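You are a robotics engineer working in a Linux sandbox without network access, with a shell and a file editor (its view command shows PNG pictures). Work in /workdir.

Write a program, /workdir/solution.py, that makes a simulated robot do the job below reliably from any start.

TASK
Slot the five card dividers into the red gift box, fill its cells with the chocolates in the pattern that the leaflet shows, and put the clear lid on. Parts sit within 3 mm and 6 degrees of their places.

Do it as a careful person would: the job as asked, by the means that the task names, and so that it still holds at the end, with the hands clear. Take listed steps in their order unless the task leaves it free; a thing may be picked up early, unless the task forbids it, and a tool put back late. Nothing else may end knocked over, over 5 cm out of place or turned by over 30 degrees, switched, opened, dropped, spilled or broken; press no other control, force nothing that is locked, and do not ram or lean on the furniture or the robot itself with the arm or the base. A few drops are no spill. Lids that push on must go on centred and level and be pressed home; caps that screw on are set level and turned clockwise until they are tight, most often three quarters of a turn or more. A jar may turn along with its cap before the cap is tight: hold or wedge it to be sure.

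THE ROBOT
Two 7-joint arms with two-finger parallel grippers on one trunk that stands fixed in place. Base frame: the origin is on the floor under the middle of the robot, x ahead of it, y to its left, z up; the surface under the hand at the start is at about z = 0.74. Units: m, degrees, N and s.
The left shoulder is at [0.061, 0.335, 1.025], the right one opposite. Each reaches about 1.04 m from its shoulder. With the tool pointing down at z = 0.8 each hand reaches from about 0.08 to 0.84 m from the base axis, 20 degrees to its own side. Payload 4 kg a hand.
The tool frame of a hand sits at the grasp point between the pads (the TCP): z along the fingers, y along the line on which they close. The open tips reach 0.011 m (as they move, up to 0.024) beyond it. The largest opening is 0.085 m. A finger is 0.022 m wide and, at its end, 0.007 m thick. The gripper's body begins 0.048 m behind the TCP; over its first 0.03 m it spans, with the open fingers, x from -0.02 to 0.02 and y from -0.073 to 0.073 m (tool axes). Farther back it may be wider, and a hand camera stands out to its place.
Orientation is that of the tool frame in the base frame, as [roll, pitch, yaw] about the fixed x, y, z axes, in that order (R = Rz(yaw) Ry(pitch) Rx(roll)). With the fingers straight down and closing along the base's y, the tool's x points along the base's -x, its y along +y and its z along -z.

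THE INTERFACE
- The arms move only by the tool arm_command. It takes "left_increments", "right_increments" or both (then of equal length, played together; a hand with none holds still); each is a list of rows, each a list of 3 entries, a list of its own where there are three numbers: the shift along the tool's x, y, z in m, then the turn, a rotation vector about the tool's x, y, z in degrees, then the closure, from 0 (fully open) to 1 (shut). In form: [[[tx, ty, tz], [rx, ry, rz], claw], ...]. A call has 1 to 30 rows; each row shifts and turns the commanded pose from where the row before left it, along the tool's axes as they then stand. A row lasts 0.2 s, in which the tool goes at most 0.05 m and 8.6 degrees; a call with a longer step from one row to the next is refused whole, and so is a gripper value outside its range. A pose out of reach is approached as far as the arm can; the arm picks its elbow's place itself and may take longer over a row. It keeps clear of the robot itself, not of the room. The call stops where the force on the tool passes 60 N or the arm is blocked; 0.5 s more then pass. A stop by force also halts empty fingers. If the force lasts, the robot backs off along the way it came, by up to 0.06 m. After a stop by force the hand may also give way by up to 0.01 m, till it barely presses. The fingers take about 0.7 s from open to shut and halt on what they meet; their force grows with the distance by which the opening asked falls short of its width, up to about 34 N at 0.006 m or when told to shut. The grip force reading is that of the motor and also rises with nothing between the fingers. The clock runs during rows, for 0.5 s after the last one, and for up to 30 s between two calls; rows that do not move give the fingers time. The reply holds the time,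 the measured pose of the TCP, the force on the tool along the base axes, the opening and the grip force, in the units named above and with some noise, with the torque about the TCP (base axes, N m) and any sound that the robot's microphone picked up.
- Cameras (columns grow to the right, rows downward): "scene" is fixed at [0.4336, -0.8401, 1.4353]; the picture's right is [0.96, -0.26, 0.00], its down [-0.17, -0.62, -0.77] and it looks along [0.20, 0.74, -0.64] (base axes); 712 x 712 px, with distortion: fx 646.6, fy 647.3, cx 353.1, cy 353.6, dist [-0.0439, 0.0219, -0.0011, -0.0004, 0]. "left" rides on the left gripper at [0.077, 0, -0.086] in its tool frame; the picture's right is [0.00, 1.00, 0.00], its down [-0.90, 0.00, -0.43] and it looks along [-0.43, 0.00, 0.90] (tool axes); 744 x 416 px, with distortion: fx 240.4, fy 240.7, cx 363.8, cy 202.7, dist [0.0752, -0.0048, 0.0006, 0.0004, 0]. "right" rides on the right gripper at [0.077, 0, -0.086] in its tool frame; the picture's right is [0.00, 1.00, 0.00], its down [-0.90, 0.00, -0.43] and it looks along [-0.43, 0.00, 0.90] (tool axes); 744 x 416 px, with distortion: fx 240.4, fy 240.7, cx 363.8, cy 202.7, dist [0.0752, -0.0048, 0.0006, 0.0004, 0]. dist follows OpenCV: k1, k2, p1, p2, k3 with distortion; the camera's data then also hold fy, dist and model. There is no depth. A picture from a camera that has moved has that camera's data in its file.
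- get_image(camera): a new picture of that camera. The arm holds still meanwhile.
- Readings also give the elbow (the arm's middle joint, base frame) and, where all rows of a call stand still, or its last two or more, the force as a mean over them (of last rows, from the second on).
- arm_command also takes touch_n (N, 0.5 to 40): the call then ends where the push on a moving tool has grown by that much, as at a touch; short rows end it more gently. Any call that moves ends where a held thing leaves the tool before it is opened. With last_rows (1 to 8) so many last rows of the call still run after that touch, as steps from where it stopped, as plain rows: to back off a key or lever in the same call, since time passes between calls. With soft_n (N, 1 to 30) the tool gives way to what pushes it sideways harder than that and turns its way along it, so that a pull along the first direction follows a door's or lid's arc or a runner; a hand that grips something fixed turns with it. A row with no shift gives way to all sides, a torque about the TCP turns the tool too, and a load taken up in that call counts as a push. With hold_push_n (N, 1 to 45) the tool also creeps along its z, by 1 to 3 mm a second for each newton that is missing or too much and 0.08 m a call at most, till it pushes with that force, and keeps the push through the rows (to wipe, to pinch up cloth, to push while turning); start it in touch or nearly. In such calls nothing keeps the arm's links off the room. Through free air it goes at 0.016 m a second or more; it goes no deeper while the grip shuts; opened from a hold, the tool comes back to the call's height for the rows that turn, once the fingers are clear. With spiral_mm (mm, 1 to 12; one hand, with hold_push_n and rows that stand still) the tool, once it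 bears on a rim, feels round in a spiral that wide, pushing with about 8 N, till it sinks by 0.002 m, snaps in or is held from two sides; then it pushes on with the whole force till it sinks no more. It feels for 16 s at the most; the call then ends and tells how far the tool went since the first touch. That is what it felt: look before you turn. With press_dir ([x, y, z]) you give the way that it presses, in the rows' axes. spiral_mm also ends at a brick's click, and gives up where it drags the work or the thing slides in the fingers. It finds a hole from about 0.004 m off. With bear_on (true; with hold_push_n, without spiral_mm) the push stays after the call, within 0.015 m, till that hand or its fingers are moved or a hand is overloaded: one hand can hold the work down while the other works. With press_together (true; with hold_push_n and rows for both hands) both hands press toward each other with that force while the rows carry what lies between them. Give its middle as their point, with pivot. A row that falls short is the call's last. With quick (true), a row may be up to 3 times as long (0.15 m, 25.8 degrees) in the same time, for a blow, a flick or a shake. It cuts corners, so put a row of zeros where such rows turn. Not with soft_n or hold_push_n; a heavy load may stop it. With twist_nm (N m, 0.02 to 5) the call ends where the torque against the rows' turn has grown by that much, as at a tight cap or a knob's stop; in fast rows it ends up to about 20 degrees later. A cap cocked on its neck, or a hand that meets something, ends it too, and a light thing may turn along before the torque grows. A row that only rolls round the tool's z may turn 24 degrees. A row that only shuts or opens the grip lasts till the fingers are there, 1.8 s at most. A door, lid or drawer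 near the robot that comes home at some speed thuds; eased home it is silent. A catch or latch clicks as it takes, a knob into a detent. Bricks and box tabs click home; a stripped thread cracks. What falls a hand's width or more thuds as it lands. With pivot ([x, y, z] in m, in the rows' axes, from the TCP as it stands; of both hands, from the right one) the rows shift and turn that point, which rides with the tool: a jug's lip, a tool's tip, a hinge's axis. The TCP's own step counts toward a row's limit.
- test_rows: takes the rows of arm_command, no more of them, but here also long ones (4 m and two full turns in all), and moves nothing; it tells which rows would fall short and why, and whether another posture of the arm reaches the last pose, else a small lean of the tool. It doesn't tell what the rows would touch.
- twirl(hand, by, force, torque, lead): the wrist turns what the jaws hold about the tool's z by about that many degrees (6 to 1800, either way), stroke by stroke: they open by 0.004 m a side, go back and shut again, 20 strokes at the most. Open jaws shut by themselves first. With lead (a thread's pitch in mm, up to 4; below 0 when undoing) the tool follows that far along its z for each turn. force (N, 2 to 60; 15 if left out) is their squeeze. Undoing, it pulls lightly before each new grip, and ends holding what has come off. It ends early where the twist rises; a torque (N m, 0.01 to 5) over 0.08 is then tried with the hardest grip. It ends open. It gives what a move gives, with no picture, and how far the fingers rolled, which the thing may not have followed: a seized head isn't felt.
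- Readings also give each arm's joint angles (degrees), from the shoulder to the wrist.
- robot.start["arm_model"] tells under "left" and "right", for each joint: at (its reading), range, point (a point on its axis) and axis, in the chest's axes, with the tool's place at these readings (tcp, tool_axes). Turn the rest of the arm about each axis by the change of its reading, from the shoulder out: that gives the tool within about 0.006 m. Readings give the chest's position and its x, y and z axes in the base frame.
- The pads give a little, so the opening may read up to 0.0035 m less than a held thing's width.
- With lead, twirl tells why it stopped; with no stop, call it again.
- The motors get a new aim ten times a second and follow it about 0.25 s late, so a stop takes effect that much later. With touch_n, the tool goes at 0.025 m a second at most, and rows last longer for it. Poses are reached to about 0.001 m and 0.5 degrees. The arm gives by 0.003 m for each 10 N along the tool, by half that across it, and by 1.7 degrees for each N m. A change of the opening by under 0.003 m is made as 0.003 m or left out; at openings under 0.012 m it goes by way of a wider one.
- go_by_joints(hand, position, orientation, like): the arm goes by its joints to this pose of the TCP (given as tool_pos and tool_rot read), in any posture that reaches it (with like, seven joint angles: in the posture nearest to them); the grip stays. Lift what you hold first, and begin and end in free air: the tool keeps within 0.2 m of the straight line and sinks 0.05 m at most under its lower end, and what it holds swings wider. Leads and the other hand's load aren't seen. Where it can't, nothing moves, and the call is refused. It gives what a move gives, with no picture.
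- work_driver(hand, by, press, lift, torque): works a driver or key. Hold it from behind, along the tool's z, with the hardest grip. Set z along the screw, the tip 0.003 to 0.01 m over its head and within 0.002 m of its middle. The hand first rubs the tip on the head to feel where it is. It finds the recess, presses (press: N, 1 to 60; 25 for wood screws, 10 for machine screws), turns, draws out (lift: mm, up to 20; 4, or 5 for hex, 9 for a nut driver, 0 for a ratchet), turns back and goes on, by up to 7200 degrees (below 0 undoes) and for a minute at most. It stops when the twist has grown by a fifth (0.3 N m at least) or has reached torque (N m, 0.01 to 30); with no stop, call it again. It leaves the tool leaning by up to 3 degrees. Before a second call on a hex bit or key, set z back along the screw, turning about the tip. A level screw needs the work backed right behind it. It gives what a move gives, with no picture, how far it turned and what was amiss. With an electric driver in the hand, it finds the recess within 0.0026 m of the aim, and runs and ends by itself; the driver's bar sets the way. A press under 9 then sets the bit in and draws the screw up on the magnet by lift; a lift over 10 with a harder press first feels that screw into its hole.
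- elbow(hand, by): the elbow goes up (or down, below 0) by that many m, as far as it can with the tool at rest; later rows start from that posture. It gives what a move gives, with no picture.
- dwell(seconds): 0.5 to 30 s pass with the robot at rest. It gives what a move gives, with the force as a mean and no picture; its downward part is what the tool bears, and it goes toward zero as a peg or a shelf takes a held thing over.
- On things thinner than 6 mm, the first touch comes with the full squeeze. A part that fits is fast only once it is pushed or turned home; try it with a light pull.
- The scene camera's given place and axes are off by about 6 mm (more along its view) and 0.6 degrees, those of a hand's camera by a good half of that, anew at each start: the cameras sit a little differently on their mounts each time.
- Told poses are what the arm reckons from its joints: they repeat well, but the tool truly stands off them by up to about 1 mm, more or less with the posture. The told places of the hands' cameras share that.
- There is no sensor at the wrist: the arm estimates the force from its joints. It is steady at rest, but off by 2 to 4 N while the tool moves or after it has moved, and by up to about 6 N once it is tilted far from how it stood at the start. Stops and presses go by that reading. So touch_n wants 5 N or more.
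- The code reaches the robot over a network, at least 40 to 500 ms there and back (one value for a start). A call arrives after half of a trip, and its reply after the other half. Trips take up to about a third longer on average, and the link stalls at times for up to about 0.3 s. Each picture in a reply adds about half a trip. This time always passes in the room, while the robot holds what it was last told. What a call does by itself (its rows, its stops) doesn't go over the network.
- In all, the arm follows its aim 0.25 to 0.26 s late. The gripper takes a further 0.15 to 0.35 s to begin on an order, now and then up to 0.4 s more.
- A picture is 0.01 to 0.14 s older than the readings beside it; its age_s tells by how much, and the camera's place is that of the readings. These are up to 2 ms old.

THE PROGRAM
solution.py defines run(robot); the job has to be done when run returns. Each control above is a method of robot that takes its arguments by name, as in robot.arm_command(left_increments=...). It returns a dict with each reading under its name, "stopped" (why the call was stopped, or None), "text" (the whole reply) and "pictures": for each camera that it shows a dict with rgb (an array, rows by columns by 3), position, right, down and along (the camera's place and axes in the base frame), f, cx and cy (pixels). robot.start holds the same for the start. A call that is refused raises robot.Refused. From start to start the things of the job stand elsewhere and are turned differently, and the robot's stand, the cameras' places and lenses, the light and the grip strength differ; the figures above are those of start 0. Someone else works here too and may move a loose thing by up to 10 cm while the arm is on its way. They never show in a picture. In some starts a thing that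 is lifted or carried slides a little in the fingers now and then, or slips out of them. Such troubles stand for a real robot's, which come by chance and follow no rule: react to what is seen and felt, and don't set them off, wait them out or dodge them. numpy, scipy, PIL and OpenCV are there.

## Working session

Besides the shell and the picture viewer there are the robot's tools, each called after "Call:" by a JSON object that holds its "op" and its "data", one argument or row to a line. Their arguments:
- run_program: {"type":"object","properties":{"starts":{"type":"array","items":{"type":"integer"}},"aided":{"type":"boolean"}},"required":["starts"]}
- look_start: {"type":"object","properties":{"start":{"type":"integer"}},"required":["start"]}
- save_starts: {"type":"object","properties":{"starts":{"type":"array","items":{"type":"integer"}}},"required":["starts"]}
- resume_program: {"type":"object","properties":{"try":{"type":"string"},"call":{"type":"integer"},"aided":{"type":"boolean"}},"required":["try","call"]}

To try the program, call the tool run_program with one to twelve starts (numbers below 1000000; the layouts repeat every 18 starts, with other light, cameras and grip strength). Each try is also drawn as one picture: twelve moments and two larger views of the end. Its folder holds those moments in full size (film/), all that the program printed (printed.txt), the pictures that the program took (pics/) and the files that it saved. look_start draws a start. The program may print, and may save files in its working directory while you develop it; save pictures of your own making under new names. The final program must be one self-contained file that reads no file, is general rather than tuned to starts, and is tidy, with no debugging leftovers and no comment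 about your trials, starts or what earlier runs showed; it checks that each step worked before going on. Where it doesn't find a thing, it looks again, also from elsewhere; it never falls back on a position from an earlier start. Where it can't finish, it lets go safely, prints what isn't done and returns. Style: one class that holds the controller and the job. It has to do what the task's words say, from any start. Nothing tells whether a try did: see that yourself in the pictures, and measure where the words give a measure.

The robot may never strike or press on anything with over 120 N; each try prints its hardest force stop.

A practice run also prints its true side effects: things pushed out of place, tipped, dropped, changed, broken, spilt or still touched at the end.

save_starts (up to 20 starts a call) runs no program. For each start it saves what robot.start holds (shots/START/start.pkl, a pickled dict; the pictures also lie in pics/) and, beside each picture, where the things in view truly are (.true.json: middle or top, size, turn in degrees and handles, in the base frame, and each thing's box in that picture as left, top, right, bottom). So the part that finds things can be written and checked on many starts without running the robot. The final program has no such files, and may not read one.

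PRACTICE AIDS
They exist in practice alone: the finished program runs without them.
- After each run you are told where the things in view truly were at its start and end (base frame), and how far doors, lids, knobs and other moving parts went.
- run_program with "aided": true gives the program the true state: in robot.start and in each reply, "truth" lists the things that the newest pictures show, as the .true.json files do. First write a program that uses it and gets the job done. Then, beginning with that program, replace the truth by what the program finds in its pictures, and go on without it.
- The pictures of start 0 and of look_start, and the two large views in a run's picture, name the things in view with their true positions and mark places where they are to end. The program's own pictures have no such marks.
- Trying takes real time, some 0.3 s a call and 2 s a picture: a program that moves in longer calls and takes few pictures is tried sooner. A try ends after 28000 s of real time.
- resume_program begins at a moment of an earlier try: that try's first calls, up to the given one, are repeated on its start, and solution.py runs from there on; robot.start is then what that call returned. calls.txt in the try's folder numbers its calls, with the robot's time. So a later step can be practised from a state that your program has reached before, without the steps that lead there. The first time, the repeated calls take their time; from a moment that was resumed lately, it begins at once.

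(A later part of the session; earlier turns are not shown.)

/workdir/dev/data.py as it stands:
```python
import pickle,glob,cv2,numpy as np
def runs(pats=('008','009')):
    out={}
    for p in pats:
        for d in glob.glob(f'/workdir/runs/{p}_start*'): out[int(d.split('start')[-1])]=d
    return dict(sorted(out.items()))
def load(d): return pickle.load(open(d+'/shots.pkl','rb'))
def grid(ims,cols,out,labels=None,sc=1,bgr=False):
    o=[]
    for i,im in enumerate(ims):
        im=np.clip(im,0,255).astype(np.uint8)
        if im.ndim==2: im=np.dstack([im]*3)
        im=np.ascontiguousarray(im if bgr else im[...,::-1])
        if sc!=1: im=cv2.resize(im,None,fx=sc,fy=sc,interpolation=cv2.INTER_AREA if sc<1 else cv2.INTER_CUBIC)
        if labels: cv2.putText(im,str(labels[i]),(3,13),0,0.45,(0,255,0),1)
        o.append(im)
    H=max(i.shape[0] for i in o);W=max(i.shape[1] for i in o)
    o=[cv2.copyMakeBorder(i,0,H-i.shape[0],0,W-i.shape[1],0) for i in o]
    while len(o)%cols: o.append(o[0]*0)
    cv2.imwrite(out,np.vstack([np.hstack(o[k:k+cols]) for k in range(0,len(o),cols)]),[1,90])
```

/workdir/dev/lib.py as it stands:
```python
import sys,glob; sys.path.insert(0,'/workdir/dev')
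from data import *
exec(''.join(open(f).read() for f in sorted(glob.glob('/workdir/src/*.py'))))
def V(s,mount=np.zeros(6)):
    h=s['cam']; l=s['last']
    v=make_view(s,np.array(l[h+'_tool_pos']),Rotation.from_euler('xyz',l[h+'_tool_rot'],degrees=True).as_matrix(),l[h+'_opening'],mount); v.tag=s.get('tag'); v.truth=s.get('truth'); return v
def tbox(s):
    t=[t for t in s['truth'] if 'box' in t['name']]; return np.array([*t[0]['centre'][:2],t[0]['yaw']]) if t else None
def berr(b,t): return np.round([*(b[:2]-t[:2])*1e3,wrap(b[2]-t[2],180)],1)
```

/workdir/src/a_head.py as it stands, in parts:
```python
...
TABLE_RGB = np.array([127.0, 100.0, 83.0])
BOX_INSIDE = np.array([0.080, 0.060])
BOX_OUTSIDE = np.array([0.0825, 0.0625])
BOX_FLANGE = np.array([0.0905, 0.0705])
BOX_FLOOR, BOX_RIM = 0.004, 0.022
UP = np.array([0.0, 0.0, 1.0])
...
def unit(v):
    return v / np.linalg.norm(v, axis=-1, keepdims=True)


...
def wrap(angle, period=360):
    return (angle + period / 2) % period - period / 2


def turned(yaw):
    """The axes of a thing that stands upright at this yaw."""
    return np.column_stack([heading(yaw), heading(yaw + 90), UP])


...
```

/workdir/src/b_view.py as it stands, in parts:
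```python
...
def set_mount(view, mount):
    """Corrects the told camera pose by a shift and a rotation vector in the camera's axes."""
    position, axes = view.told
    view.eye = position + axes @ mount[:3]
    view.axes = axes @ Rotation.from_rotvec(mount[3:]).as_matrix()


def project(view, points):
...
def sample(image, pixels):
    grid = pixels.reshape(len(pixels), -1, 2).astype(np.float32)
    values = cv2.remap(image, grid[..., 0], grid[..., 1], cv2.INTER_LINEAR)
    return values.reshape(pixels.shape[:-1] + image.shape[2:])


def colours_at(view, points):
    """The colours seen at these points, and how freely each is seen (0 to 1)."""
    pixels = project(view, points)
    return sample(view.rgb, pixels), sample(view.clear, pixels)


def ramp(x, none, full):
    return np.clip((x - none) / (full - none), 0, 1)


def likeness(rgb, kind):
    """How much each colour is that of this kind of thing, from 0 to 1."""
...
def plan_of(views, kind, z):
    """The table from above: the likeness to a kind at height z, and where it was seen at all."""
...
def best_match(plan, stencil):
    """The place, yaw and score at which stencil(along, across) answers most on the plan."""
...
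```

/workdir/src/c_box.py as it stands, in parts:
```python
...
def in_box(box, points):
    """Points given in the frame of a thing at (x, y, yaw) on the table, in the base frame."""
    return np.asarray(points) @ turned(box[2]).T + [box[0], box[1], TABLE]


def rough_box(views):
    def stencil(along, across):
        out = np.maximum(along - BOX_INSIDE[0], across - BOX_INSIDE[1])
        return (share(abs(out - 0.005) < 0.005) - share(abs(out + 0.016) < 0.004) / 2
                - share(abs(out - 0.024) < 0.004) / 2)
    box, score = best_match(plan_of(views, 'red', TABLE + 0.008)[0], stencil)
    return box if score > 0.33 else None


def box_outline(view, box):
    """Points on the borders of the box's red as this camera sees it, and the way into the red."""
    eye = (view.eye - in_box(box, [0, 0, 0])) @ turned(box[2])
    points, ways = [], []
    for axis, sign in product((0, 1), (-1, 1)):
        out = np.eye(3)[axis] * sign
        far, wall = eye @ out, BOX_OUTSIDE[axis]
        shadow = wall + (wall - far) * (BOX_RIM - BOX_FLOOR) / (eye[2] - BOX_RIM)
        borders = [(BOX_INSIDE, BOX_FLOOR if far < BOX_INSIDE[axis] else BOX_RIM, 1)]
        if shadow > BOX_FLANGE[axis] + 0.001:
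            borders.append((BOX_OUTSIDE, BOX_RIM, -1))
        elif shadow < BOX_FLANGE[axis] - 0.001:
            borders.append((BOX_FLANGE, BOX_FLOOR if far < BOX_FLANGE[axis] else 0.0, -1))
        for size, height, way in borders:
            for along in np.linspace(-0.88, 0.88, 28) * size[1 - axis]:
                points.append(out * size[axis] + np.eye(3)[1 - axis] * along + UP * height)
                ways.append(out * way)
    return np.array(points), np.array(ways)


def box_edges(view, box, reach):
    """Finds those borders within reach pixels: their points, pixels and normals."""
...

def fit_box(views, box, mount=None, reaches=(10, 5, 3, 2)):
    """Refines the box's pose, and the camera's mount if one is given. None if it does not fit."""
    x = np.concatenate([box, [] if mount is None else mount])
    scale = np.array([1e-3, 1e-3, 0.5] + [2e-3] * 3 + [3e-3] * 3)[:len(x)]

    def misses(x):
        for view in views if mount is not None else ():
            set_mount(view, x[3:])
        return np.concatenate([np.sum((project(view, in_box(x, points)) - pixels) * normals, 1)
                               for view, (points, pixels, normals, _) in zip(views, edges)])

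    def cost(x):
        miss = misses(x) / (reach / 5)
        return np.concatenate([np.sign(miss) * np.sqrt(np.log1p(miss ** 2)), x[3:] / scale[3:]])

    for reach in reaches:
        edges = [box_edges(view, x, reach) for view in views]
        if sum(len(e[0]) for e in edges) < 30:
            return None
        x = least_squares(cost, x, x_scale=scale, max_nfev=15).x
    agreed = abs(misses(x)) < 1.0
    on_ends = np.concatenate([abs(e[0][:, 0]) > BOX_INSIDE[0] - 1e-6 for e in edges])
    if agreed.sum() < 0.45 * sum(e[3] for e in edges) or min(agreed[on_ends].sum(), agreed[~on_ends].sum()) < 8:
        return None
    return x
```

View /workdir/v/a.jpg

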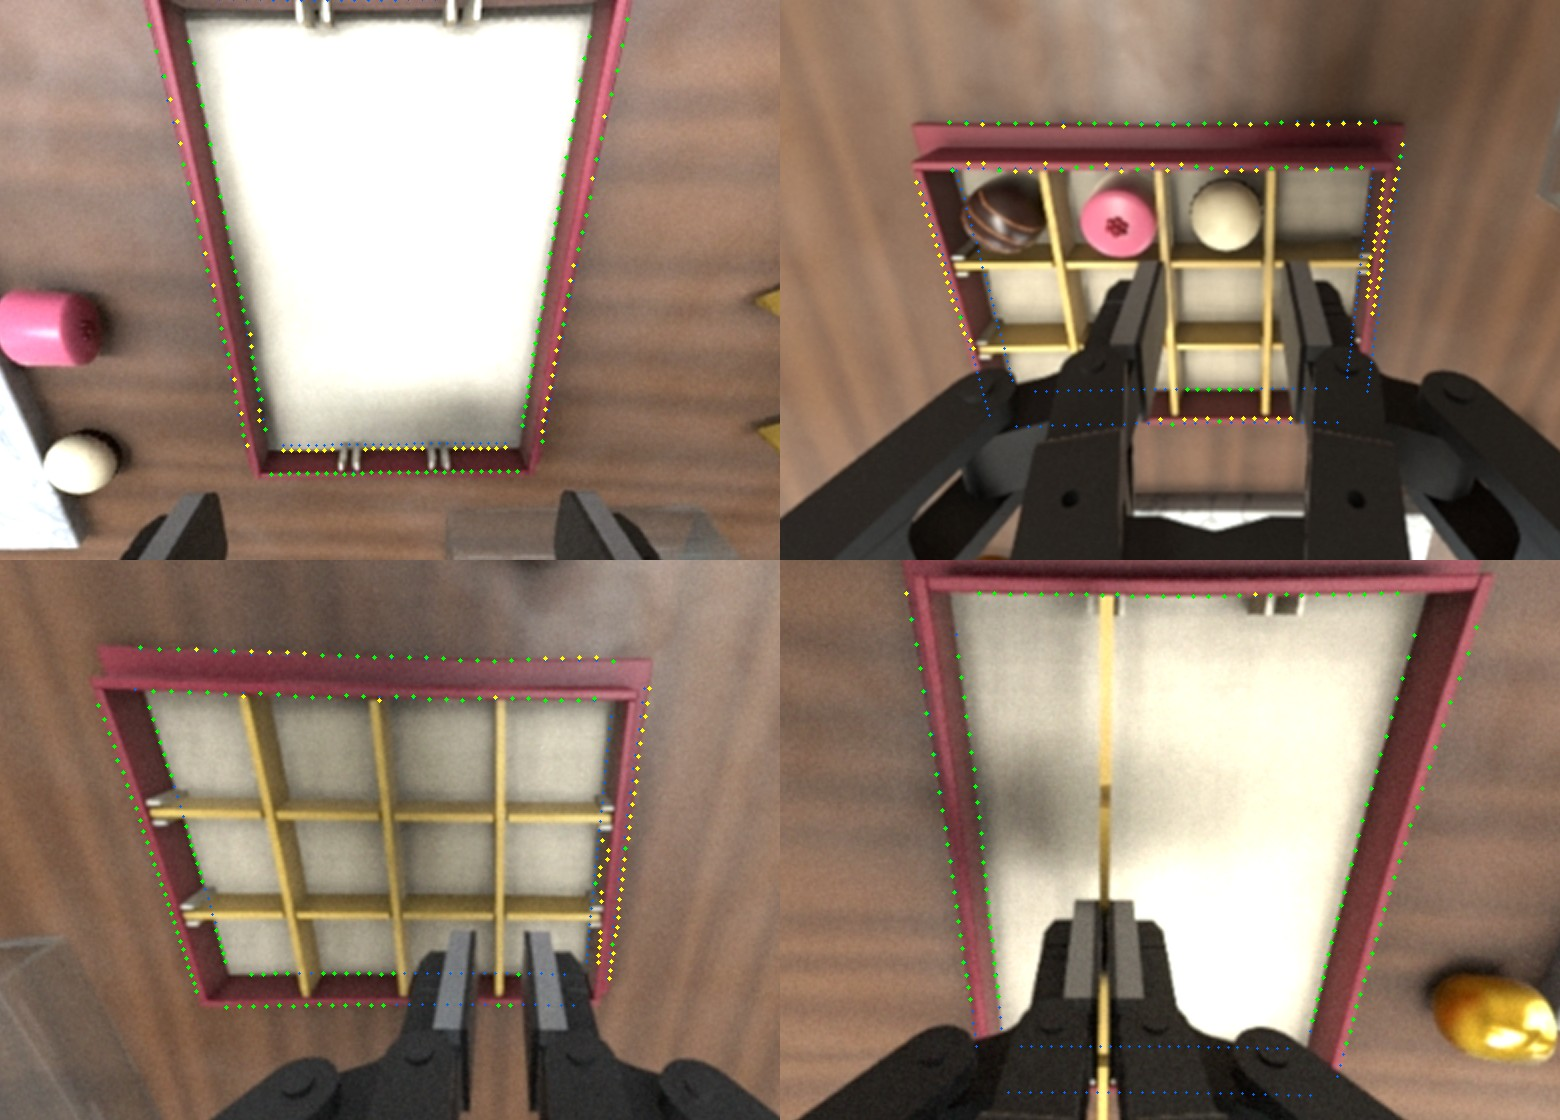

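```bash
cd /workdir && python3 - <<'E'
s=open('src/c_box.py').read()
s=s.replace('''    """Points given in the frame of a thing at (x, y, yaw) on the table, in the base frame."""
    return np.asarray(points) @ turned(box[2]).T + [box[0], box[1], TABLE]''','''    """Points given in the frame of a thing at the pose (x, y, z, yaw), in the base frame."""
    return np.asarray(points) @ turned(box[3]).T + box[:3]''')
s=s.replace('''    box, score = best_match(plan_of(views, 'red', TABLE + 0.008)[0], stencil)
    return box if score > 0.33 else None''','''    (x, y, yaw), score = best_match(plan_of(views, 'red', TABLE + 0.008)[0], stencil)
    return np.array([x, y, TABLE, yaw]) if score > 0.33 else None''')
s=s.replace("eye = (view.eye - in_box(box, [0, 0, 0])) @ turned(box[2])","eye = (view.eye - box[:3]) @ turned(box[3])")
a=s.index("def fit_box")
s=s[:a]+'''def fit_outlines(views, x, scale, poses, prior, reaches):
    """Fits x so that the boxes poses(x), one a view, lie on their edges. None if they will not."""
    def misses(x):
        return np.concatenate([np.sum((project(view, in_box(box, points)) - pixels) * normals, 1)
                               for view, box, (points, pixels, normals, _) in zip(views, poses(x), edges)])

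    def cost(x):
        miss = misses(x) / (reach / 4)
        return np.concatenate([0.4 * np.sign(miss) * np.sqrt(np.log1p(miss ** 2)), prior(x)])

    for reach in reaches:
        edges = [box_edges(view, box, reach) for view, box in zip(views, poses(x))]
        if min(len(e[0]) for e in edges) < 30:
            return None
        x = least_squares(cost, x, x_scale=scale, max_nfev=15).x
    agreed = abs(misses(x)) < 1.0
    on_ends = np.concatenate([abs(e[0][:, 0]) > BOX_INSIDE[0] - 1e-6 for e in edges])
    enough = agreed.sum() > 0.4 * sum(e[3] for e in edges)
    return x if enough and min(agreed[on_ends].sum(), agreed[~on_ends].sum()) >= 8 else None


def fit_box(view, box, reaches=(12, 6, 3, 2)):
    """The box's pose as this picture shows it, or None if it is not near the given one."""
    return fit_outlines([view], np.array([*box[:2], TABLE, box[3]]), [1e-3, 1e-3, 1e-3, 0.5],
                        lambda x: [x], lambda x: (x[2:3] - TABLE) / 0.001, reaches)


def fit_mount(views, box):
    """The box's pose and the camera's mount, from pictures at different turns of the hand."""
    scale = np.array([1e-3, 1e-3, 1e-4, 0.5] + [4e-3] * 3 + [6e-3] * 3 + [6e-4] * 3 * len(views))
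    start = np.concatenate([box, np.zeros(len(scale) - 4)])
    start[2] = TABLE
    weight = np.where(np.isin(np.arange(len(scale)), (0, 1, 3)), 0, 1 / scale)

    def poses(x):
        for view in views:
            set_mount(view, x[4:10])
        return [x[:4] + [*play, 0] for play in x[10:].reshape(-1, 3)]

    x = fit_outlines(views, start, scale, poses, lambda x: (x - start) * weight, (20, 12, 6, 3, 2))
    return (None, None) if x is None else (x[:4], x[4:10])


'''
open('src/c_box.py','w').write(s)
s=open('dev/lib.py').read()
s=s.replace("return np.array([*t[0]['centre'][:2],t[0]['yaw']])","return np.array([*t[0]['centre'][:2],0.74,t[0]['yaw']])").replace("np.round([*(b[:2]-t[:2])*1e3,wrap(b[2]-t[2],180)],1)","None if b is None else np.round([*(b[:3]-t[:3])*1e3,wrap(b[3]-t[3],180)],1)")
open('dev/lib.py','w').write(s)
E
cat > dev/t3.py <<'E'
from lib import *
import time
M={}
for k,d in runs().items():
    S=load(d); t=tbox(S[2]); b=rough_box([V(S[0])])
    for h,idx in(('left',(2,3,4)),('right',(21,22,23))):
        W=[V(S[i]) for i in idx]; t0=time.time()
        x,m=fit_mount(W,b)
        M[k,h]=m
        print(k,h,berr(x,t),np.round(m[:3]*1e3,1),np.round(np.degrees(m[3:]),2),'%.1f'%(time.time()-t0),*[berr(fit_box(V(S[i],m),x+[0.004,-0.004,0,2]),x) for i in idx])
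pickle.dump(M,open('/workdir/v/mounts.pkl','wb'))
S=load('/workdir/runs/004_start0'); S6=load('/workdir/runs/006_start0')
for idx in [(0,7,5),(9,8,4),(10,3,6),range(13),(17,22,21),(24,23,21),(25,22,27),range(17,28)]:
    x,m=fit_mount([V(S[i]) for i in idx],np.array([0.574,0.04,0.74,2])); print(idx,berr(x,np.array([0.578,0.036,0.74,0])),np.round(m[:3]*1e3,1),np.round(np.degrees(m[3:]),2))
    M[0,S[idx[0]]['cam']]=m
for i,s in enumerate(S6):
    v=V(s,M[0,s['cam']]); t=tbox(s)
    if t is not None: print(i,s['tag'],berr(fit_box(v,t+[0.003,0.003,0,1]),t),end='; ')
E
cd dev && python3 t3.py
```

```text
0 left [ 0.2 -0.4  0.  -0.7] [ 0.4 -0.1  2. ] [-0.01  0.15  0.07] 0.4 [-0.2  0.1  0.3  0.1] [0.2 0.1 0.4 0.1] [-0.2 -0.1 -0.4 -0.2]
0 right [ 0.2  0.1 -0.  -0.5] [ 2.4  3.7 -6.6] [-0.15  0.   -0.02] 0.5 [-0.1  0.  -0.  -0. ] [ 0.1 -0.2  0.   0.1] [ 0.1  0.1 -0.5 -0.2]
1 left [ 0.2 -1.   0.  -1. ] [ 4.6 -2.9  0.4] [0.3  0.2  0.06] 0.6 [-0.2  0.  -0.2  0. ] [0.3 0.1 0.2 0. ] [-0.1 -0.1 -0.  -0.1]
1 right [-1.2  0.   0.  -0.5] [-1.2  1.4  3.7] [0.01 0.11 0.05] 0.5 [0.  0.2 0.4 0. ] [-0.4 -0.2 -0.   0. ] [ 0.3 -0.  -0.3 -0.1]
2 left [-0.7  1.1 -0.  -0.2] [-1.7  4.6 -2.4] [-0.02 -0.02 -0.  ] 0.6 [-0.3 -0.1  0.   0. ] [ 0.2  0.5 -0.1  0. ] [ 0.2 -0.3 -0.3  0. ]
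2 right [-0.7  0.  -0.  -0.1] [ 0.1 -0.8 -4.7] [-0.14  0.26  0.13] 0.5 [-0.4 -0.1 -0.6 -0.1] [ 0.5 -0.3  0.4  0.1] [-0.1  0.3 -0.2 -0. ]
4 left [-0.6  0.2 -0.  -0.5] [ 2.8  3.1 -2.6] [-0.22  0.31  0.13] 0.5 [-0.2 -0.1  0.3  0. ] [ 0.3 -4.4 -0.6  0. ] [ 0.  -0.2  0.1 -0. ]
4 right [ 0.8  0.2 -0.  -0.8] [ 4.8 -1.2 -4.8] [-0.31  0.07  0.  ] 0.5 [ 0.1 -0.  -0.  -0. ] [-0.1 -0.   0.   0. ] [ 0.   0.1 -0.1  0.1]
6 left [-0.7  0.5 -0.   0. ] [  0.6   2.6 -11.4] [0.05 0.02 0.  ] 0.6 [-0.   0.1 -0.3  0.1] [0.1 0.1 0.1 0. ] [-0.1 -0.1 -0.1 -0.1]
6 right [ 0.8  0.8 -0.  -0.4] [ 1.5  2.3 -0.7] [-0.15  0.08  0.03] 0.6 [ 0.4 -0.  -1.  -0.2] [-0.2  0.2  0.2  0.1] [ 0.1 -0.1  0.6  0.1]
8 left [-0.9 -0.3 -0.   0.5] [-1.7  2.5 -2.4] [0.03 0.08 0.05] 0.5 [-0.1 -0.   0.1  0. ] [ 0.   0.2 -0.2 -0.1] [ 0.1 -0.1  0.1  0. ]
8 right [ 0.1  0.7  0.  -0. ] [1.8 0.6 1.4] [-0.21  0.11  0.04] 0.4 [-0.  -0.   0.2 -0.1] [ 0.  -0.1 -0.1  0. ] [ 0.   0.8 -1.5  0.2]
11 left [ 0.2 -0.  -0.   0.1] [  1.9   4.2 -12.5] [-0.16  0.21  0.09] 0.5 [-0.1 -0.1 -0.1  0. ] [-0.1  0.2  0.   0. ] [ 0.1 -0.1 -0.1 -0. ]
11 right [ 0.8  1.4  0.  -0.2] [2.8 1.6 7.4] [0.25 0.07 0.01] 0.4 [ 0.1 -0.1 -0.  -0. ] [-0.2  0.1  0.1 -0.1] [ 0.  -0.1  0.2  0.1]
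12 left [-0.9  0.1 -0.   0.1] [ 3.3 -0.7 -2.6] [0.05 0.18 0.07] 0.5 [-0.1 -0.1  0.5  0. ] [ 0.2  0.1 -0.2 -0.1] [ 0.1  0.4 -1.3  0. ]
12 right [ 0.3 -0.3  0.  -0. ] [0.4 1.3 5.1] [-0.14  0.05  0.02] 0.4 [-0.1  0.   0.3 -0.1] [-0.1 -0.1 -0.   0. ] [ 0.3  0.6 -1.6  0. ]
13 left [ 0.1 -0.   0.  -0.1] [ 1.7 -0.9  2.3] [ 0.2  -0.13 -0.07] 0.4 [ 0. -0.  0. -0.] [-0.  -0.  -0.1 -0. ] [-0.   0.   0.2  0.1]
13 right [-0.6 -0.5 -0.   0.2] [0.6 2.9 1.3] [-0.05 -0.1  -0.05] 0.3 [-0.   0.   0.2  0. ] [-0.1 -0.1 -0.   0. ] [ 0.1  0.  -0.3 -0.1]
14 left [-1.  -1.3  0.  -0.3] [1.  3.6 2. ] [0.15 0.29 0.13] 0.3 [-0.2 -0.1  0.1  0. ] [ 0.1  0.2 -0.2 -0.1] [ 0.1 -0.1  0.  -0. ]
14 right [0.2 0.1 0.  0.1] [-2.2  0.   2.1] [-0.02 -0.1  -0.03] 0.4 [-0.1 -0.   0.3 -0. ] [ 0.1  0.1 -0.5 -0. ] [-0.  -0.1  0.1  0. ]
17 left [-0.1  0.3 -0.  -0.5] [ 0.7  1.6 -7.7] [ 0.13 -0.02 -0.01] 0.4 [-0.2  0.   0.2  0. ] [ 0.2  0.1 -0.5 -0. ] [-0.1 -0.1  0.1 -0. ]
17 right [ 0.6 -0.8 -0.  -0.5] [ 1.9  3.8 -3. ] [-0.14 -0.04 -0.03] 0.4 [ 0.  -0.3  0.2 -0. ] [0.2 0.3 0.  0. ] [-0.2 -0.1 -0.4 -0. ]
(0, 7, 5) [ 0.  -0.7 -0.  -0.6] [ 0.4 -1.5  1.7] [-0.14  0.22 -0.09]
(9, 8, 4) [-0.1 -1.3 -0.  -0.8] [ 0.3 -0.7  2.3] [0.03 0.16 0.01]
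(10, 3, 6) [-0.2 -0.3 -0.  -0.7] [ 0.5 -0.7  2.1] [-0.07  0.2  -0.04]
range(0, 13) [ 0.  -0.5 -0.  -0.4] [-0.  -0.6  2.3] [-0.03  0.33 -0.36]
(17, 22, 21) [ 0.4 -0.1 -0.  -0.7] [ 0.9  3.8 -6.3] [-0.08  0.2   0.09]
(24, 23, 21) [-0.6 -0.4 -0.  -0.7] [ 1.5  2.8 -6.6] [-0.14  0.24  0.13]
(25, 22, 27) [-0.2 -0.1 -0.  -0.5] [ 2.5  3.6 -6.2] [-0.03 -0.06 -0.06]
range(17, 28) [-0.2 -0.  -0.  -0.4] [ 2.1  3.5 -6.4] [-0.08  0.08 -0.15]
0 held [-0.7 -0.1 -0.2 -0.3]; 1 side [ 0.3  1.5 -0.7 -0.4]; 2 after [-0.1 -0.3 -0.5 -0.2]; 3 after [-0.5  0.1 -1.1 -0.2]; 4 held [-0.5  0.   0.4 -0.1]; 5 side [-0.3  1.9 -1.2 -0.2]; 6 after [ 0.3 -0.7  0.4 -0.4]; 7 after [-0.1 -0.3  0.4 -0.2]; 8 after [ 0.7 -1.   0.6 -0.3]; 9 dark above None; 10 dark held None; 11 dark placed [-1.5 -0.7  0.5 -0.7]; 12 pink above None; 13 pink held None; 14 pink placed [-0.5 -0.1  0.1 -0.7]; 15 white above None; 16 white held None; 17 white placed [-1.7 -0.8 -1.  -0.6]; 18 gold above None; 19 gold held None; 20 gold placed [-0.6 -0.1  0.2 -0.5]; 
```

```bash
cd /workdir && cat > dev/t4.py <<'E'
from lib import *
M=pickle.load(open('/workdir/v/mounts.pkl','rb'))
ims=[]
def draw(v,b,z=2,reach=3):
    im=cv2.resize(np.clip(v.rgb*0.9,0,255).astype(np.uint8),None,fx=z,fy=z,interpolation=cv2.INTER_CUBIC)
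    P,_=box_outline(v,b); q=project(v,in_box(b,P)); p,e,n,ins=box_edges(v,b,reach); r=np.sum((project(v,in_box(b,p))-e)*n,1)
    for a in q: cv2.circle(im,tuple(np.int32((a+.5)*z)),1,(0,100,255),-1)
    for a,rr in zip(e,r): cv2.circle(im,tuple(np.int32((a+.5)*z)),2,(0,255,0) if abs(rr)<1 else (255,255,0),-1)
    c=np.int32(np.clip(q.mean(0)*z,[390,280],[744*z-390,416*z-280])); return im[c[1]-280:c[1]+280,c[0]-390:c[0]+390]
if __name__=='__main__':
  for k,i in[(4,3),(8,23),(12,4),(12,23)]:
    s=load(runs()[k])[i]; v=V(s,M[k,s['cam']]); t=tbox(s); R=(12,6,3,2)
    print([berr(fit_box(v,t+[0.004,-0.004,0,2],R[:n]),t) for n in(1,2,3,4)],berr(fit_box(v,t),t))
    b=fit_box(v,t+[0.004,-0.004,0,2]); ims.append(draw(v,t if b is None else b,reach=6))
  grid(ims,2,'/workdir/v/a.jpg')
E
cd dev && python3 t4.py
```

```text
[None, None, array([-0.5, -4. ,  0.1, -0.5]), array([-0.3, -4.2, -0.6, -0.5])] [-0.3 -4.2 -0.6 -0.5]
[array([ 0.1,  0.9, -0.1,  0. ]), array([ 0.2,  1.1, -0.6,  0.1]), array([ 0.1,  1.1, -0.6,  0.1]), array([ 0.1,  1.4, -1.3,  0.1])] [ 0.1  1.1 -0.7  0.1]
[array([-0.8, -0.3, -0.1,  0.2]), array([-0.8, -0.1, -0.5,  0.1]), array([-1. , -0.1, -0.2,  0.1]), array([-0.9,  0.5, -1.4,  0.1])] [-0.8  0.7 -1.6  0.1]
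[array([ 0.5, -0.2, -0.1, -0. ]), array([ 0.6, -0. , -0.5,  0. ]), array([ 0.5, -0.1, -0.5, -0. ]), array([ 0.6,  0.3, -1.6,  0. ])] [ 0.5 -0.1 -0.7  0. ]
```

View /workdir/v/a.jpg

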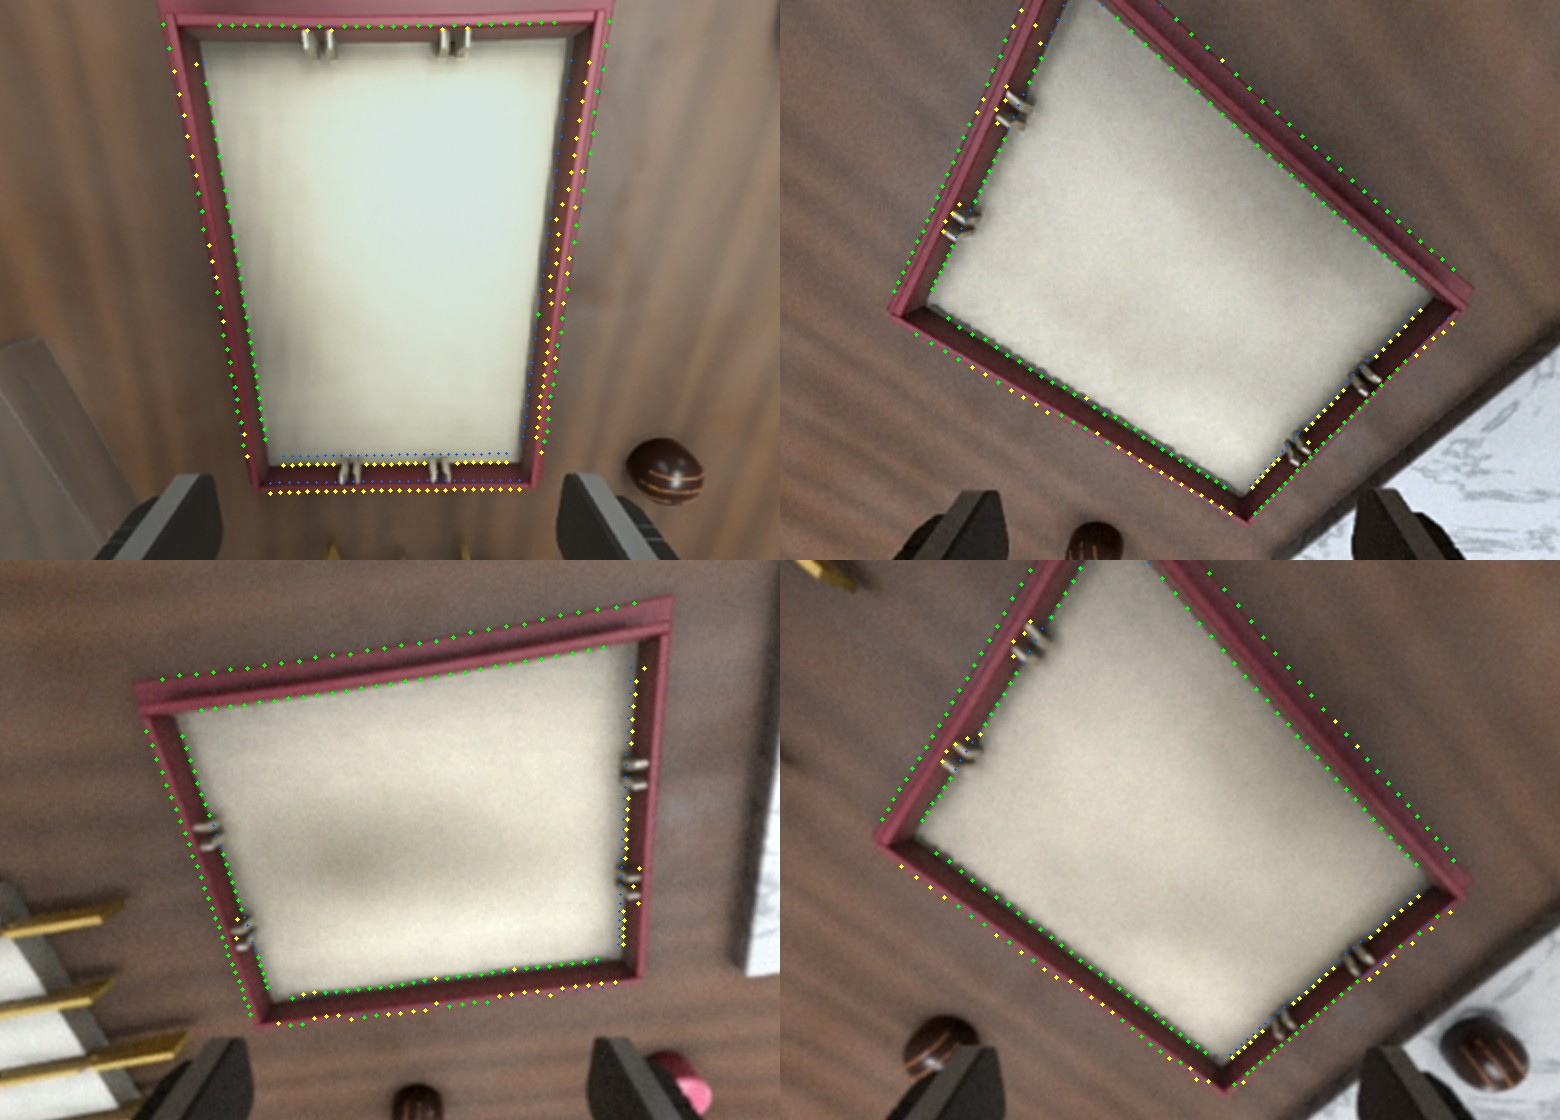

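```bash
cd /workdir && python3 - <<'E'
s=open('src/c_box.py').read()
a=s.index("def box_outline"); b=s.index("def fit_outlines")
s=s[:a]+'''def box_outline(view, box, with_rim):
    """Points on the box's outline, and on the inside of its rim, with the way into the red."""
    eye = (view.eye - box[:3]) @ turned(box[3])
    points, ways = [], []
    for axis, sign in product((0, 1), (-1, 1)):
        out = np.eye(3)[axis] * sign
        far, wall = eye @ out, BOX_OUTSIDE[axis]
        shadow = wall + (wall - far) * (BOX_RIM - BOX_FLOOR) / (eye[2] - BOX_RIM)
        if shadow > BOX_FLANGE[axis]:
            borders = [(BOX_OUTSIDE, BOX_RIM, -1)]
        else:
            borders = [(BOX_FLANGE, BOX_FLOOR, -1)]
        for size, height, way in borders + [(BOX_INSIDE, BOX_RIM, 1)] * with_rim:
            for along in np.linspace(-0.9, 0.9, 28) * size[1 - axis]:
                points.append(out * size[axis] + np.eye(3)[1 - axis] * along + UP * height)
                ways.append(out * way)
    return np.array(points), np.array(ways)


def box_edges(view, box, reach):
    """Finds those borders within reach pixels: their points, pixels and normals."""
    points, ways = box_outline(view, box, with_rim=reach <= 3)
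    seen = project(view, in_box(box, points))
    tangent = unit(project(view, in_box(box, points + 1e-3 * np.cross(ways, UP))) - seen + 1e-9)
    normal = tangent[:, ::-1] * [1, -1]
    normal *= np.sign(np.sum(normal * (project(view, in_box(box, points + 1e-3 * ways)) - seen), 1))[:, None]
    steps = np.arange(-reach - 2.5, reach + 2.6, 0.5)
    pixels = (seen[:, None, None] + normal[:, None, None] * steps[:, None, None]
              + tangent[:, None, None] * np.arange(-2, 3)[:, None])
    rgb, clear = sample(view.rgb, pixels).mean(2), sample(view.clear, pixels).min(2)

    purple = rgb @ PURPLE
    rise = purple[:, 4:] - purple[:, :-4]
    outermost = ramp(purple[:, :-4], 45, 15) if reach > 3 else 1
    at = np.argmax((rise * outermost)[:, 3:-3], axis=1) + 3
    rows, near = np.arange(len(points)), np.arange(-3, 4)
    peak = rise[rows[:, None], at[:, None] + near]
    peak = np.maximum(peak - 0.5 * peak[:, 3:4], 0) + 1e-9
    offset = steps[at + 2] + peak @ (near * 0.5) / peak.sum(1)
    good = ((rise[rows, at] > 8) & (likeness(rgb[rows, at + 5], 'red') > 0.5)
            & (clear[rows, at - 3] > 0.9) & (clear[rows, at + 5] > 0.9))
    in_sight = (sample(view.clear, seen[:, None]) > 0.9).sum()
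    return points[good], (seen + normal * offset[:, None])[good], normal[good], in_sight


'''+s[b:]
s=s.replace('''        miss = misses(x) / (reach / 4)
        return np.concatenate([0.4 * np.sign(miss) * np.sqrt(np.log1p(miss ** 2)), prior(x)])''','''        miss = misses(x) / (reach / 5)
        return np.concatenate([0.4 * miss / (1 + miss ** 2) ** 0.27, prior(x)])''').replace("for e in edges) < 30","for e in edges) < 20")
open('src/c_box.py','w').write(s)
s=open('src/a_head.py').read()
s=s.replace("BOX_INSIDE =","PURPLE = np.array([0.77, -2.0, 1.23])    # a blend of r, g, b that is zero on wood and on grey\nBOX_INSIDE =")
open('src/a_head.py','w').write(s)
E
sed -i 's/P,_=box_outline(v,b)/P,_=box_outline(v,b,True)/' dev/t4.py; cd dev && python3 t3.py
```

```text
0 left [-0.  -0.4  0.  -0.8] [ 0.6 -1.5  1.2] [-0.45  0.11  0.05] 0.3 [-0.1 -0.1 -0.2  0. ] [0.3 0.1 0.8 0.3] [ 0.  -0.1 -0.2 -0.2]
0 right [-0.3 -0.1 -0.  -0.6] [ 2.   1.8 -7.3] [-0.68  0.08  0.03] 0.3 [-0.1  0.  -0.3  0. ] [ 0.3 -0.1  0.6 -0.1] [-0.   0.2 -0.1 -0. ]
1 left [ 0.1 -1.2  0.  -1. ] [ 4.6 -5.1 -0.3] [-0.33  0.17  0.05] 0.3 [ 0.   0.  -0.3 -0. ] [ 0.2 -0.   0.2  0.1] [-0.2  0.   0.2 -0. ]
1 right [-1.2 -0.   0.  -0.4] [-1.   0.1  2.8] [-0.41  0.08  0.04] 0.3 [ 0.   0.1  0.2 -0. ] [-0.2 -0.1  0.1  0.1] [ 0.1 -0.  -0.1 -0.1]
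2 left [-0.8  0.9 -0.  -0.1] [-1.3  3.9 -2.6] [-0.14 -0.14 -0.06] 0.2 [-0.1 -0.1 -0.4  0. ] [0.  0.3 0.2 0. ] [ 0.1 -0.1  0.  -0. ]
2 right [-0.4  0.2 -0.  -0.2] [ 0.5 -1.9 -5.2] [-0.27  0.23  0.11] 0.3 [ 1.3  0.  -0.6 -0. ] [ 0.2  0.   0.4 -0. ] [-0.1  0.   0.3  0.1]
4 left [-0.4 -0.  -0.  -0.4] [ 3.6  2.1 -3.2] [-0.57  0.08  0.02] 0.3 [-0.1  0.   0.4 -0. ] [ 0.1 -0.  -0.6 -0. ] [-0.2  0.   0.4  0.1]
4 right [ 0.6  0.2 -0.  -0.8] [ 4.5 -3.3 -5.8] [-0.89  0.1   0.02] 0.3 [ 0.1 -0.1  0.2 -0.1] [ 0.1  0.  -0.3  0.1] [-0.1 -0.1  0.2 -0.2]
6 left [-0.7  0.5 -0.   0.1] [  1.2   1.  -12.2] [-0.42 -0.11 -0.06] 0.3 [-0.2 -0.1 -0.6  0. ] [0.2 0.3 0.4 0.1] [ 0.  -0.2  0.  -0.1]
6 right [ 0.4  0.3 -0.  -0.5] [ 1.5  2.  -1.2] [-0.39  0.04  0.01] 0.3 [ 0.   0.  -0.6 -0. ] [-0.1  0.   0.4 -0.1] [0.  0.  0.5 0.1]
8 left [-0.7 -0.4 -0.   0.5] [-1.8  0.5 -3.7] [-0.58  0.11  0.06] 0.3 [0.  0.1 0.2 0. ] [ 0.  -0.  -0.5 -0. ] [-0.1  0.   0.4  0.1]
8 right [ 0.1  0.7  0.  -0.1] [ 1.6 -1.2  0.8] [-0.7   0.14  0.05] 0.3 [ 0.  -0.   0.2 -0. ] [ 0.   0.1 -0.4  0.1] [-0.  -0.   0.2 -0.1]
11 left [-0.1 -0.1 -0.   0.2] [  2.7   2.1 -13.5] [-0.74  0.04  0.  ] 0.4 [-0.  -0.2 -0.6 -0. ] [-0.   0.2  0.4  0.1] [ 0.1 -0.   0.  -0. ]
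11 right [ 0.6  1.2  0.  -0.2] [2.8 0.1 6.9] [-0.23  0.04 -0.01] 0.3 [ 0.1 -0.1 -0.3 -0.1] [-0.1  0.2  0.3  0. ] [-0.  -0.1  0.2  0.1]
12 left [-0.8 -0.2 -0.   0.2] [ 3.6 -3.1 -3.7] [-0.62  0.09  0.02] 0.3 [ 0.   0.1  0.5 -0.1] [ 0.  -0.1 -0.6  0. ] [-0.1  0.1  0.3  0. ]
12 right [ 0.5 -0.3  0.  -0. ] [ 0.6 -0.5  3.7] [-0.7  -0.    0.02] 0.4 [-0.1  0.   0.1 -0. ] [ 0.  -0.1 -0.2  0. ] [ 0.   0.   0.2 -0.1]
13 left [ 0.1 -0.2  0.  -0.1] [ 1.6 -2.3  1.8] [-0.23 -0.13 -0.07] 0.3 [ 0.2 -0.  -0.  -0.1] [-0.2 -0.1 -0.1  0.1] [0.  0.2 0.3 0. ]
13 right [-0.6 -0.5 -0.   0.1] [ 0.2  0.6 -0.1] [-0.77 -0.01 -0.  ] 0.3 [-0.   0.1  0.5 -0. ] [ 0.1 -0.1  0.   0.1] [-0.   0.  -0.2 -0. ]
14 left [-1.  -1.4  0.  -0.2] [1.5 1.8 1.1] [-0.37  0.18  0.08] 0.3 [-0.1 -0.   0.2 -0. ] [ 0.   0.  -0.3 -0. ] [0.  0.  0.1 0.1]
14 right [0.2 0.  0.  0.1] [-2.3 -1.   1.8] [-0.29 -0.11 -0.04] 0.3 [ 0. -0. -0.  0.] [ 0.   0.1 -0.1  0. ] [-0.  -0.1  0.3 -0.1]
17 left [-0.1  0.1 -0.  -0.4] [ 0.9 -0.7 -8.7] [-0.51 -0.09 -0.05] 0.3 [ 0.   0.1  0.2 -0.1] [ 0.1 -0.2 -0.7  0. ] [-0.2  0.   0.2  0. ]
17 right [ 0.5 -0.8 -0.  -0.5] [ 1.6  1.9 -3.9] [-0.69  0.01 -0.01] 0.3 [ 0.1 -0.3  0.3 -0. ] [ 0.2  0.4 -0.   0. ] [-0.3 -0.1 -0.4 -0. ]
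(0, 7, 5) [-0.  -0.7 -0.  -0.7] [ 0.5 -1.6  1.3] [-0.16  0.18 -0.08]
(9, 8, 4) [-0.2 -1.6 -0.  -0.8] [ 0.4 -1.1  1.8] [-0.13  0.16 -0.  ]
(10, 3, 6) [-0.6 -0.3 -0.  -0.8] [ 0.6 -1.7  1.5] [-0.48  0.16  0.04]
range(0, 13) [-0.1 -0.6 -0.  -0.3] [ 0.1 -1.7  1.7] [-0.42  0.3  -0.42]
(17, 22, 21) [ 0.4 -0.6 -0.  -0.6] [ 1.3  2.5 -7.1] [-0.41 -0.04 -0.03]
(24, 23, 21) [-0.7 -0.5 -0.  -0.6] [ 2.4  1.5 -7.4] [-0.56 -0.04 -0.02]
(25, 22, 27) [-0.4 -0.2 -0.  -0.5] [ 2.3  1.8 -6.9] [-0.61 -0.03 -0.04]
range(17, 28) [-0.4 -0.1 -0.  -0.4] [ 2.4  1.6 -7.4] [-0.68 -0.04 -0.15]
0 held [-0.3 -0.3 -0.2 -0.3]; 1 side [ 0.6 -1.9  1.2 -0.3]; 2 after [ 0.2 -0.5 -0.4 -0.1]; 3 after [-0.3  0.1 -0.6 -0.1]; 4 held [-0.6 -0.6  0.7  0.1]; 5 side [ 0.4 -2.2  2.2 -0.3]; 6 after [ 0.2 -1.1  0.9 -0.2]; 7 after [-0.2 -0.8  0.6 -0.2]; 8 after [ 0.8 -1.1  0.9 -0.1]; 9 dark above None; 10 dark held None; 11 dark placed [-1.2 -0.5  0.6 -0.6]; 12 pink above None; 13 pink held None; 14 pink placed [-1.2  0.4  1.  -0.8]; 15 white above None; 16 white held None; 17 white placed [-1.4  0.   0.2 -0.6]; 18 gold above None; 19 gold held None; 20 gold placed [-1.6  0.4  0.5 -1. ]; 
```

```bash
cd /workdir && cat > dev/t5.py <<'E'
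from lib import *
import lib
S=load('/workdir/runs/004_start0')
# residuals by border type and viewing angle
for idx in (range(13),range(17,28)):
    W=[V(S[i]) for i in idx]; x,m=fit_mount(W,np.array([0.574,0.04,0.74,2]))
    rows=[]
    for v in W:
        b=fit_box(v,x); p,e,n,_=box_edges(v,b,2); r=np.sum((project(v,in_box(b,p))-e)*n,1)
        eye=(v.eye-b[:3])@turned(b[3])
        for pp,rr in zip(p,r):
            for nm,sz in(('in',BOX_INSIDE),('out',BOX_OUTSIDE),('fl',BOX_FLANGE)):
                for ax in(0,1):
                    if abs(abs(pp[ax])-sz[ax])<1e-6: rows.append((nm,np.degrees(np.arctan2((abs(pp[ax])-eye[ax]*np.sign(pp[ax])),eye[2]-pp[2])),rr,ax))
    for nm in('in','out','fl'):
        a=np.array([r[1:] for r in rows if r[0]==nm])
        print(nm,[(lo,round(float(np.median(a[(a[:,0]>=lo)&(a[:,0]<lo+10),1])),2),int(((a[:,0]>=lo)&(a[:,0]<lo+10)).sum())) for lo in range(-30,60,10) if ((a[:,0]>=lo)&(a[:,0]<lo+10)).sum()>10])
v=V(S[3],np.r_[0,-0.6e-3,2.3e-3,np.radians([-0.03,0.33,-0.36])]); b=fit_box(v,x)
ims=[]
for v in (V(S[i],np.r_[0,-0.6e-3,2.3e-3,np.radians([-0.03,0.33,-0.36])]) for i in(0,3)):
  b=fit_box(v,x)
  for ax,sg in product((0,1),(-1,1)):
    u=np.arange(-0.02,0.02,0.0001); w=np.linspace(0.004,0.012,60)
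    P=np.zeros((60,len(u),3)); P[...,ax]=sg*(BOX_INSIDE[ax]+u); P[...,1-ax]=w[:,None]; P[...,2]=0.022
    c=colours_at(v,in_box(b,P))[0]; im=np.vstack([np.clip(c*1.3,0,255),np.zeros((140,len(u),3))]).astype(np.uint8); m=c.mean(0)
    for val,col in((m@PURPLE,(255,0,255)),(m[:,0]/2,(255,80,80)),(m[:,1]/2,(0,255,0))): cv2.polylines(im,[np.int32(np.c_[np.arange(len(u)),175-val])],False,col,1)
    for t in(200,225): cv2.line(im,(t,50),(t,200),(255,255,255),1)
    ims.append(im)
grid(ims,4,'/workdir/v/a.png')
E
cd dev && python3 t5.py
```

```text
in [(-20, 0.22, 56), (0, 0.72, 51), (10, 0.43, 369), (20, 0.48, 473), (30, 0.83, 297), (50, 1.0, 36)]
out [(20, 0.85, 179), (30, 0.47, 441), (50, 1.26, 53)]
fl [(-20, 1.07, 28), (10, 0.33, 268), (20, 0.31, 267)]
in [(0, 0.46, 151), (10, 0.32, 345), (20, 0.63, 222), (30, 0.94, 355), (50, 1.9, 26)]
out [(20, 0.56, 196), (30, 0.48, 361), (50, 0.3, 28)]
fl [(0, 0.5, 21), (10, 0.32, 301), (20, 0.2, 173)]
```

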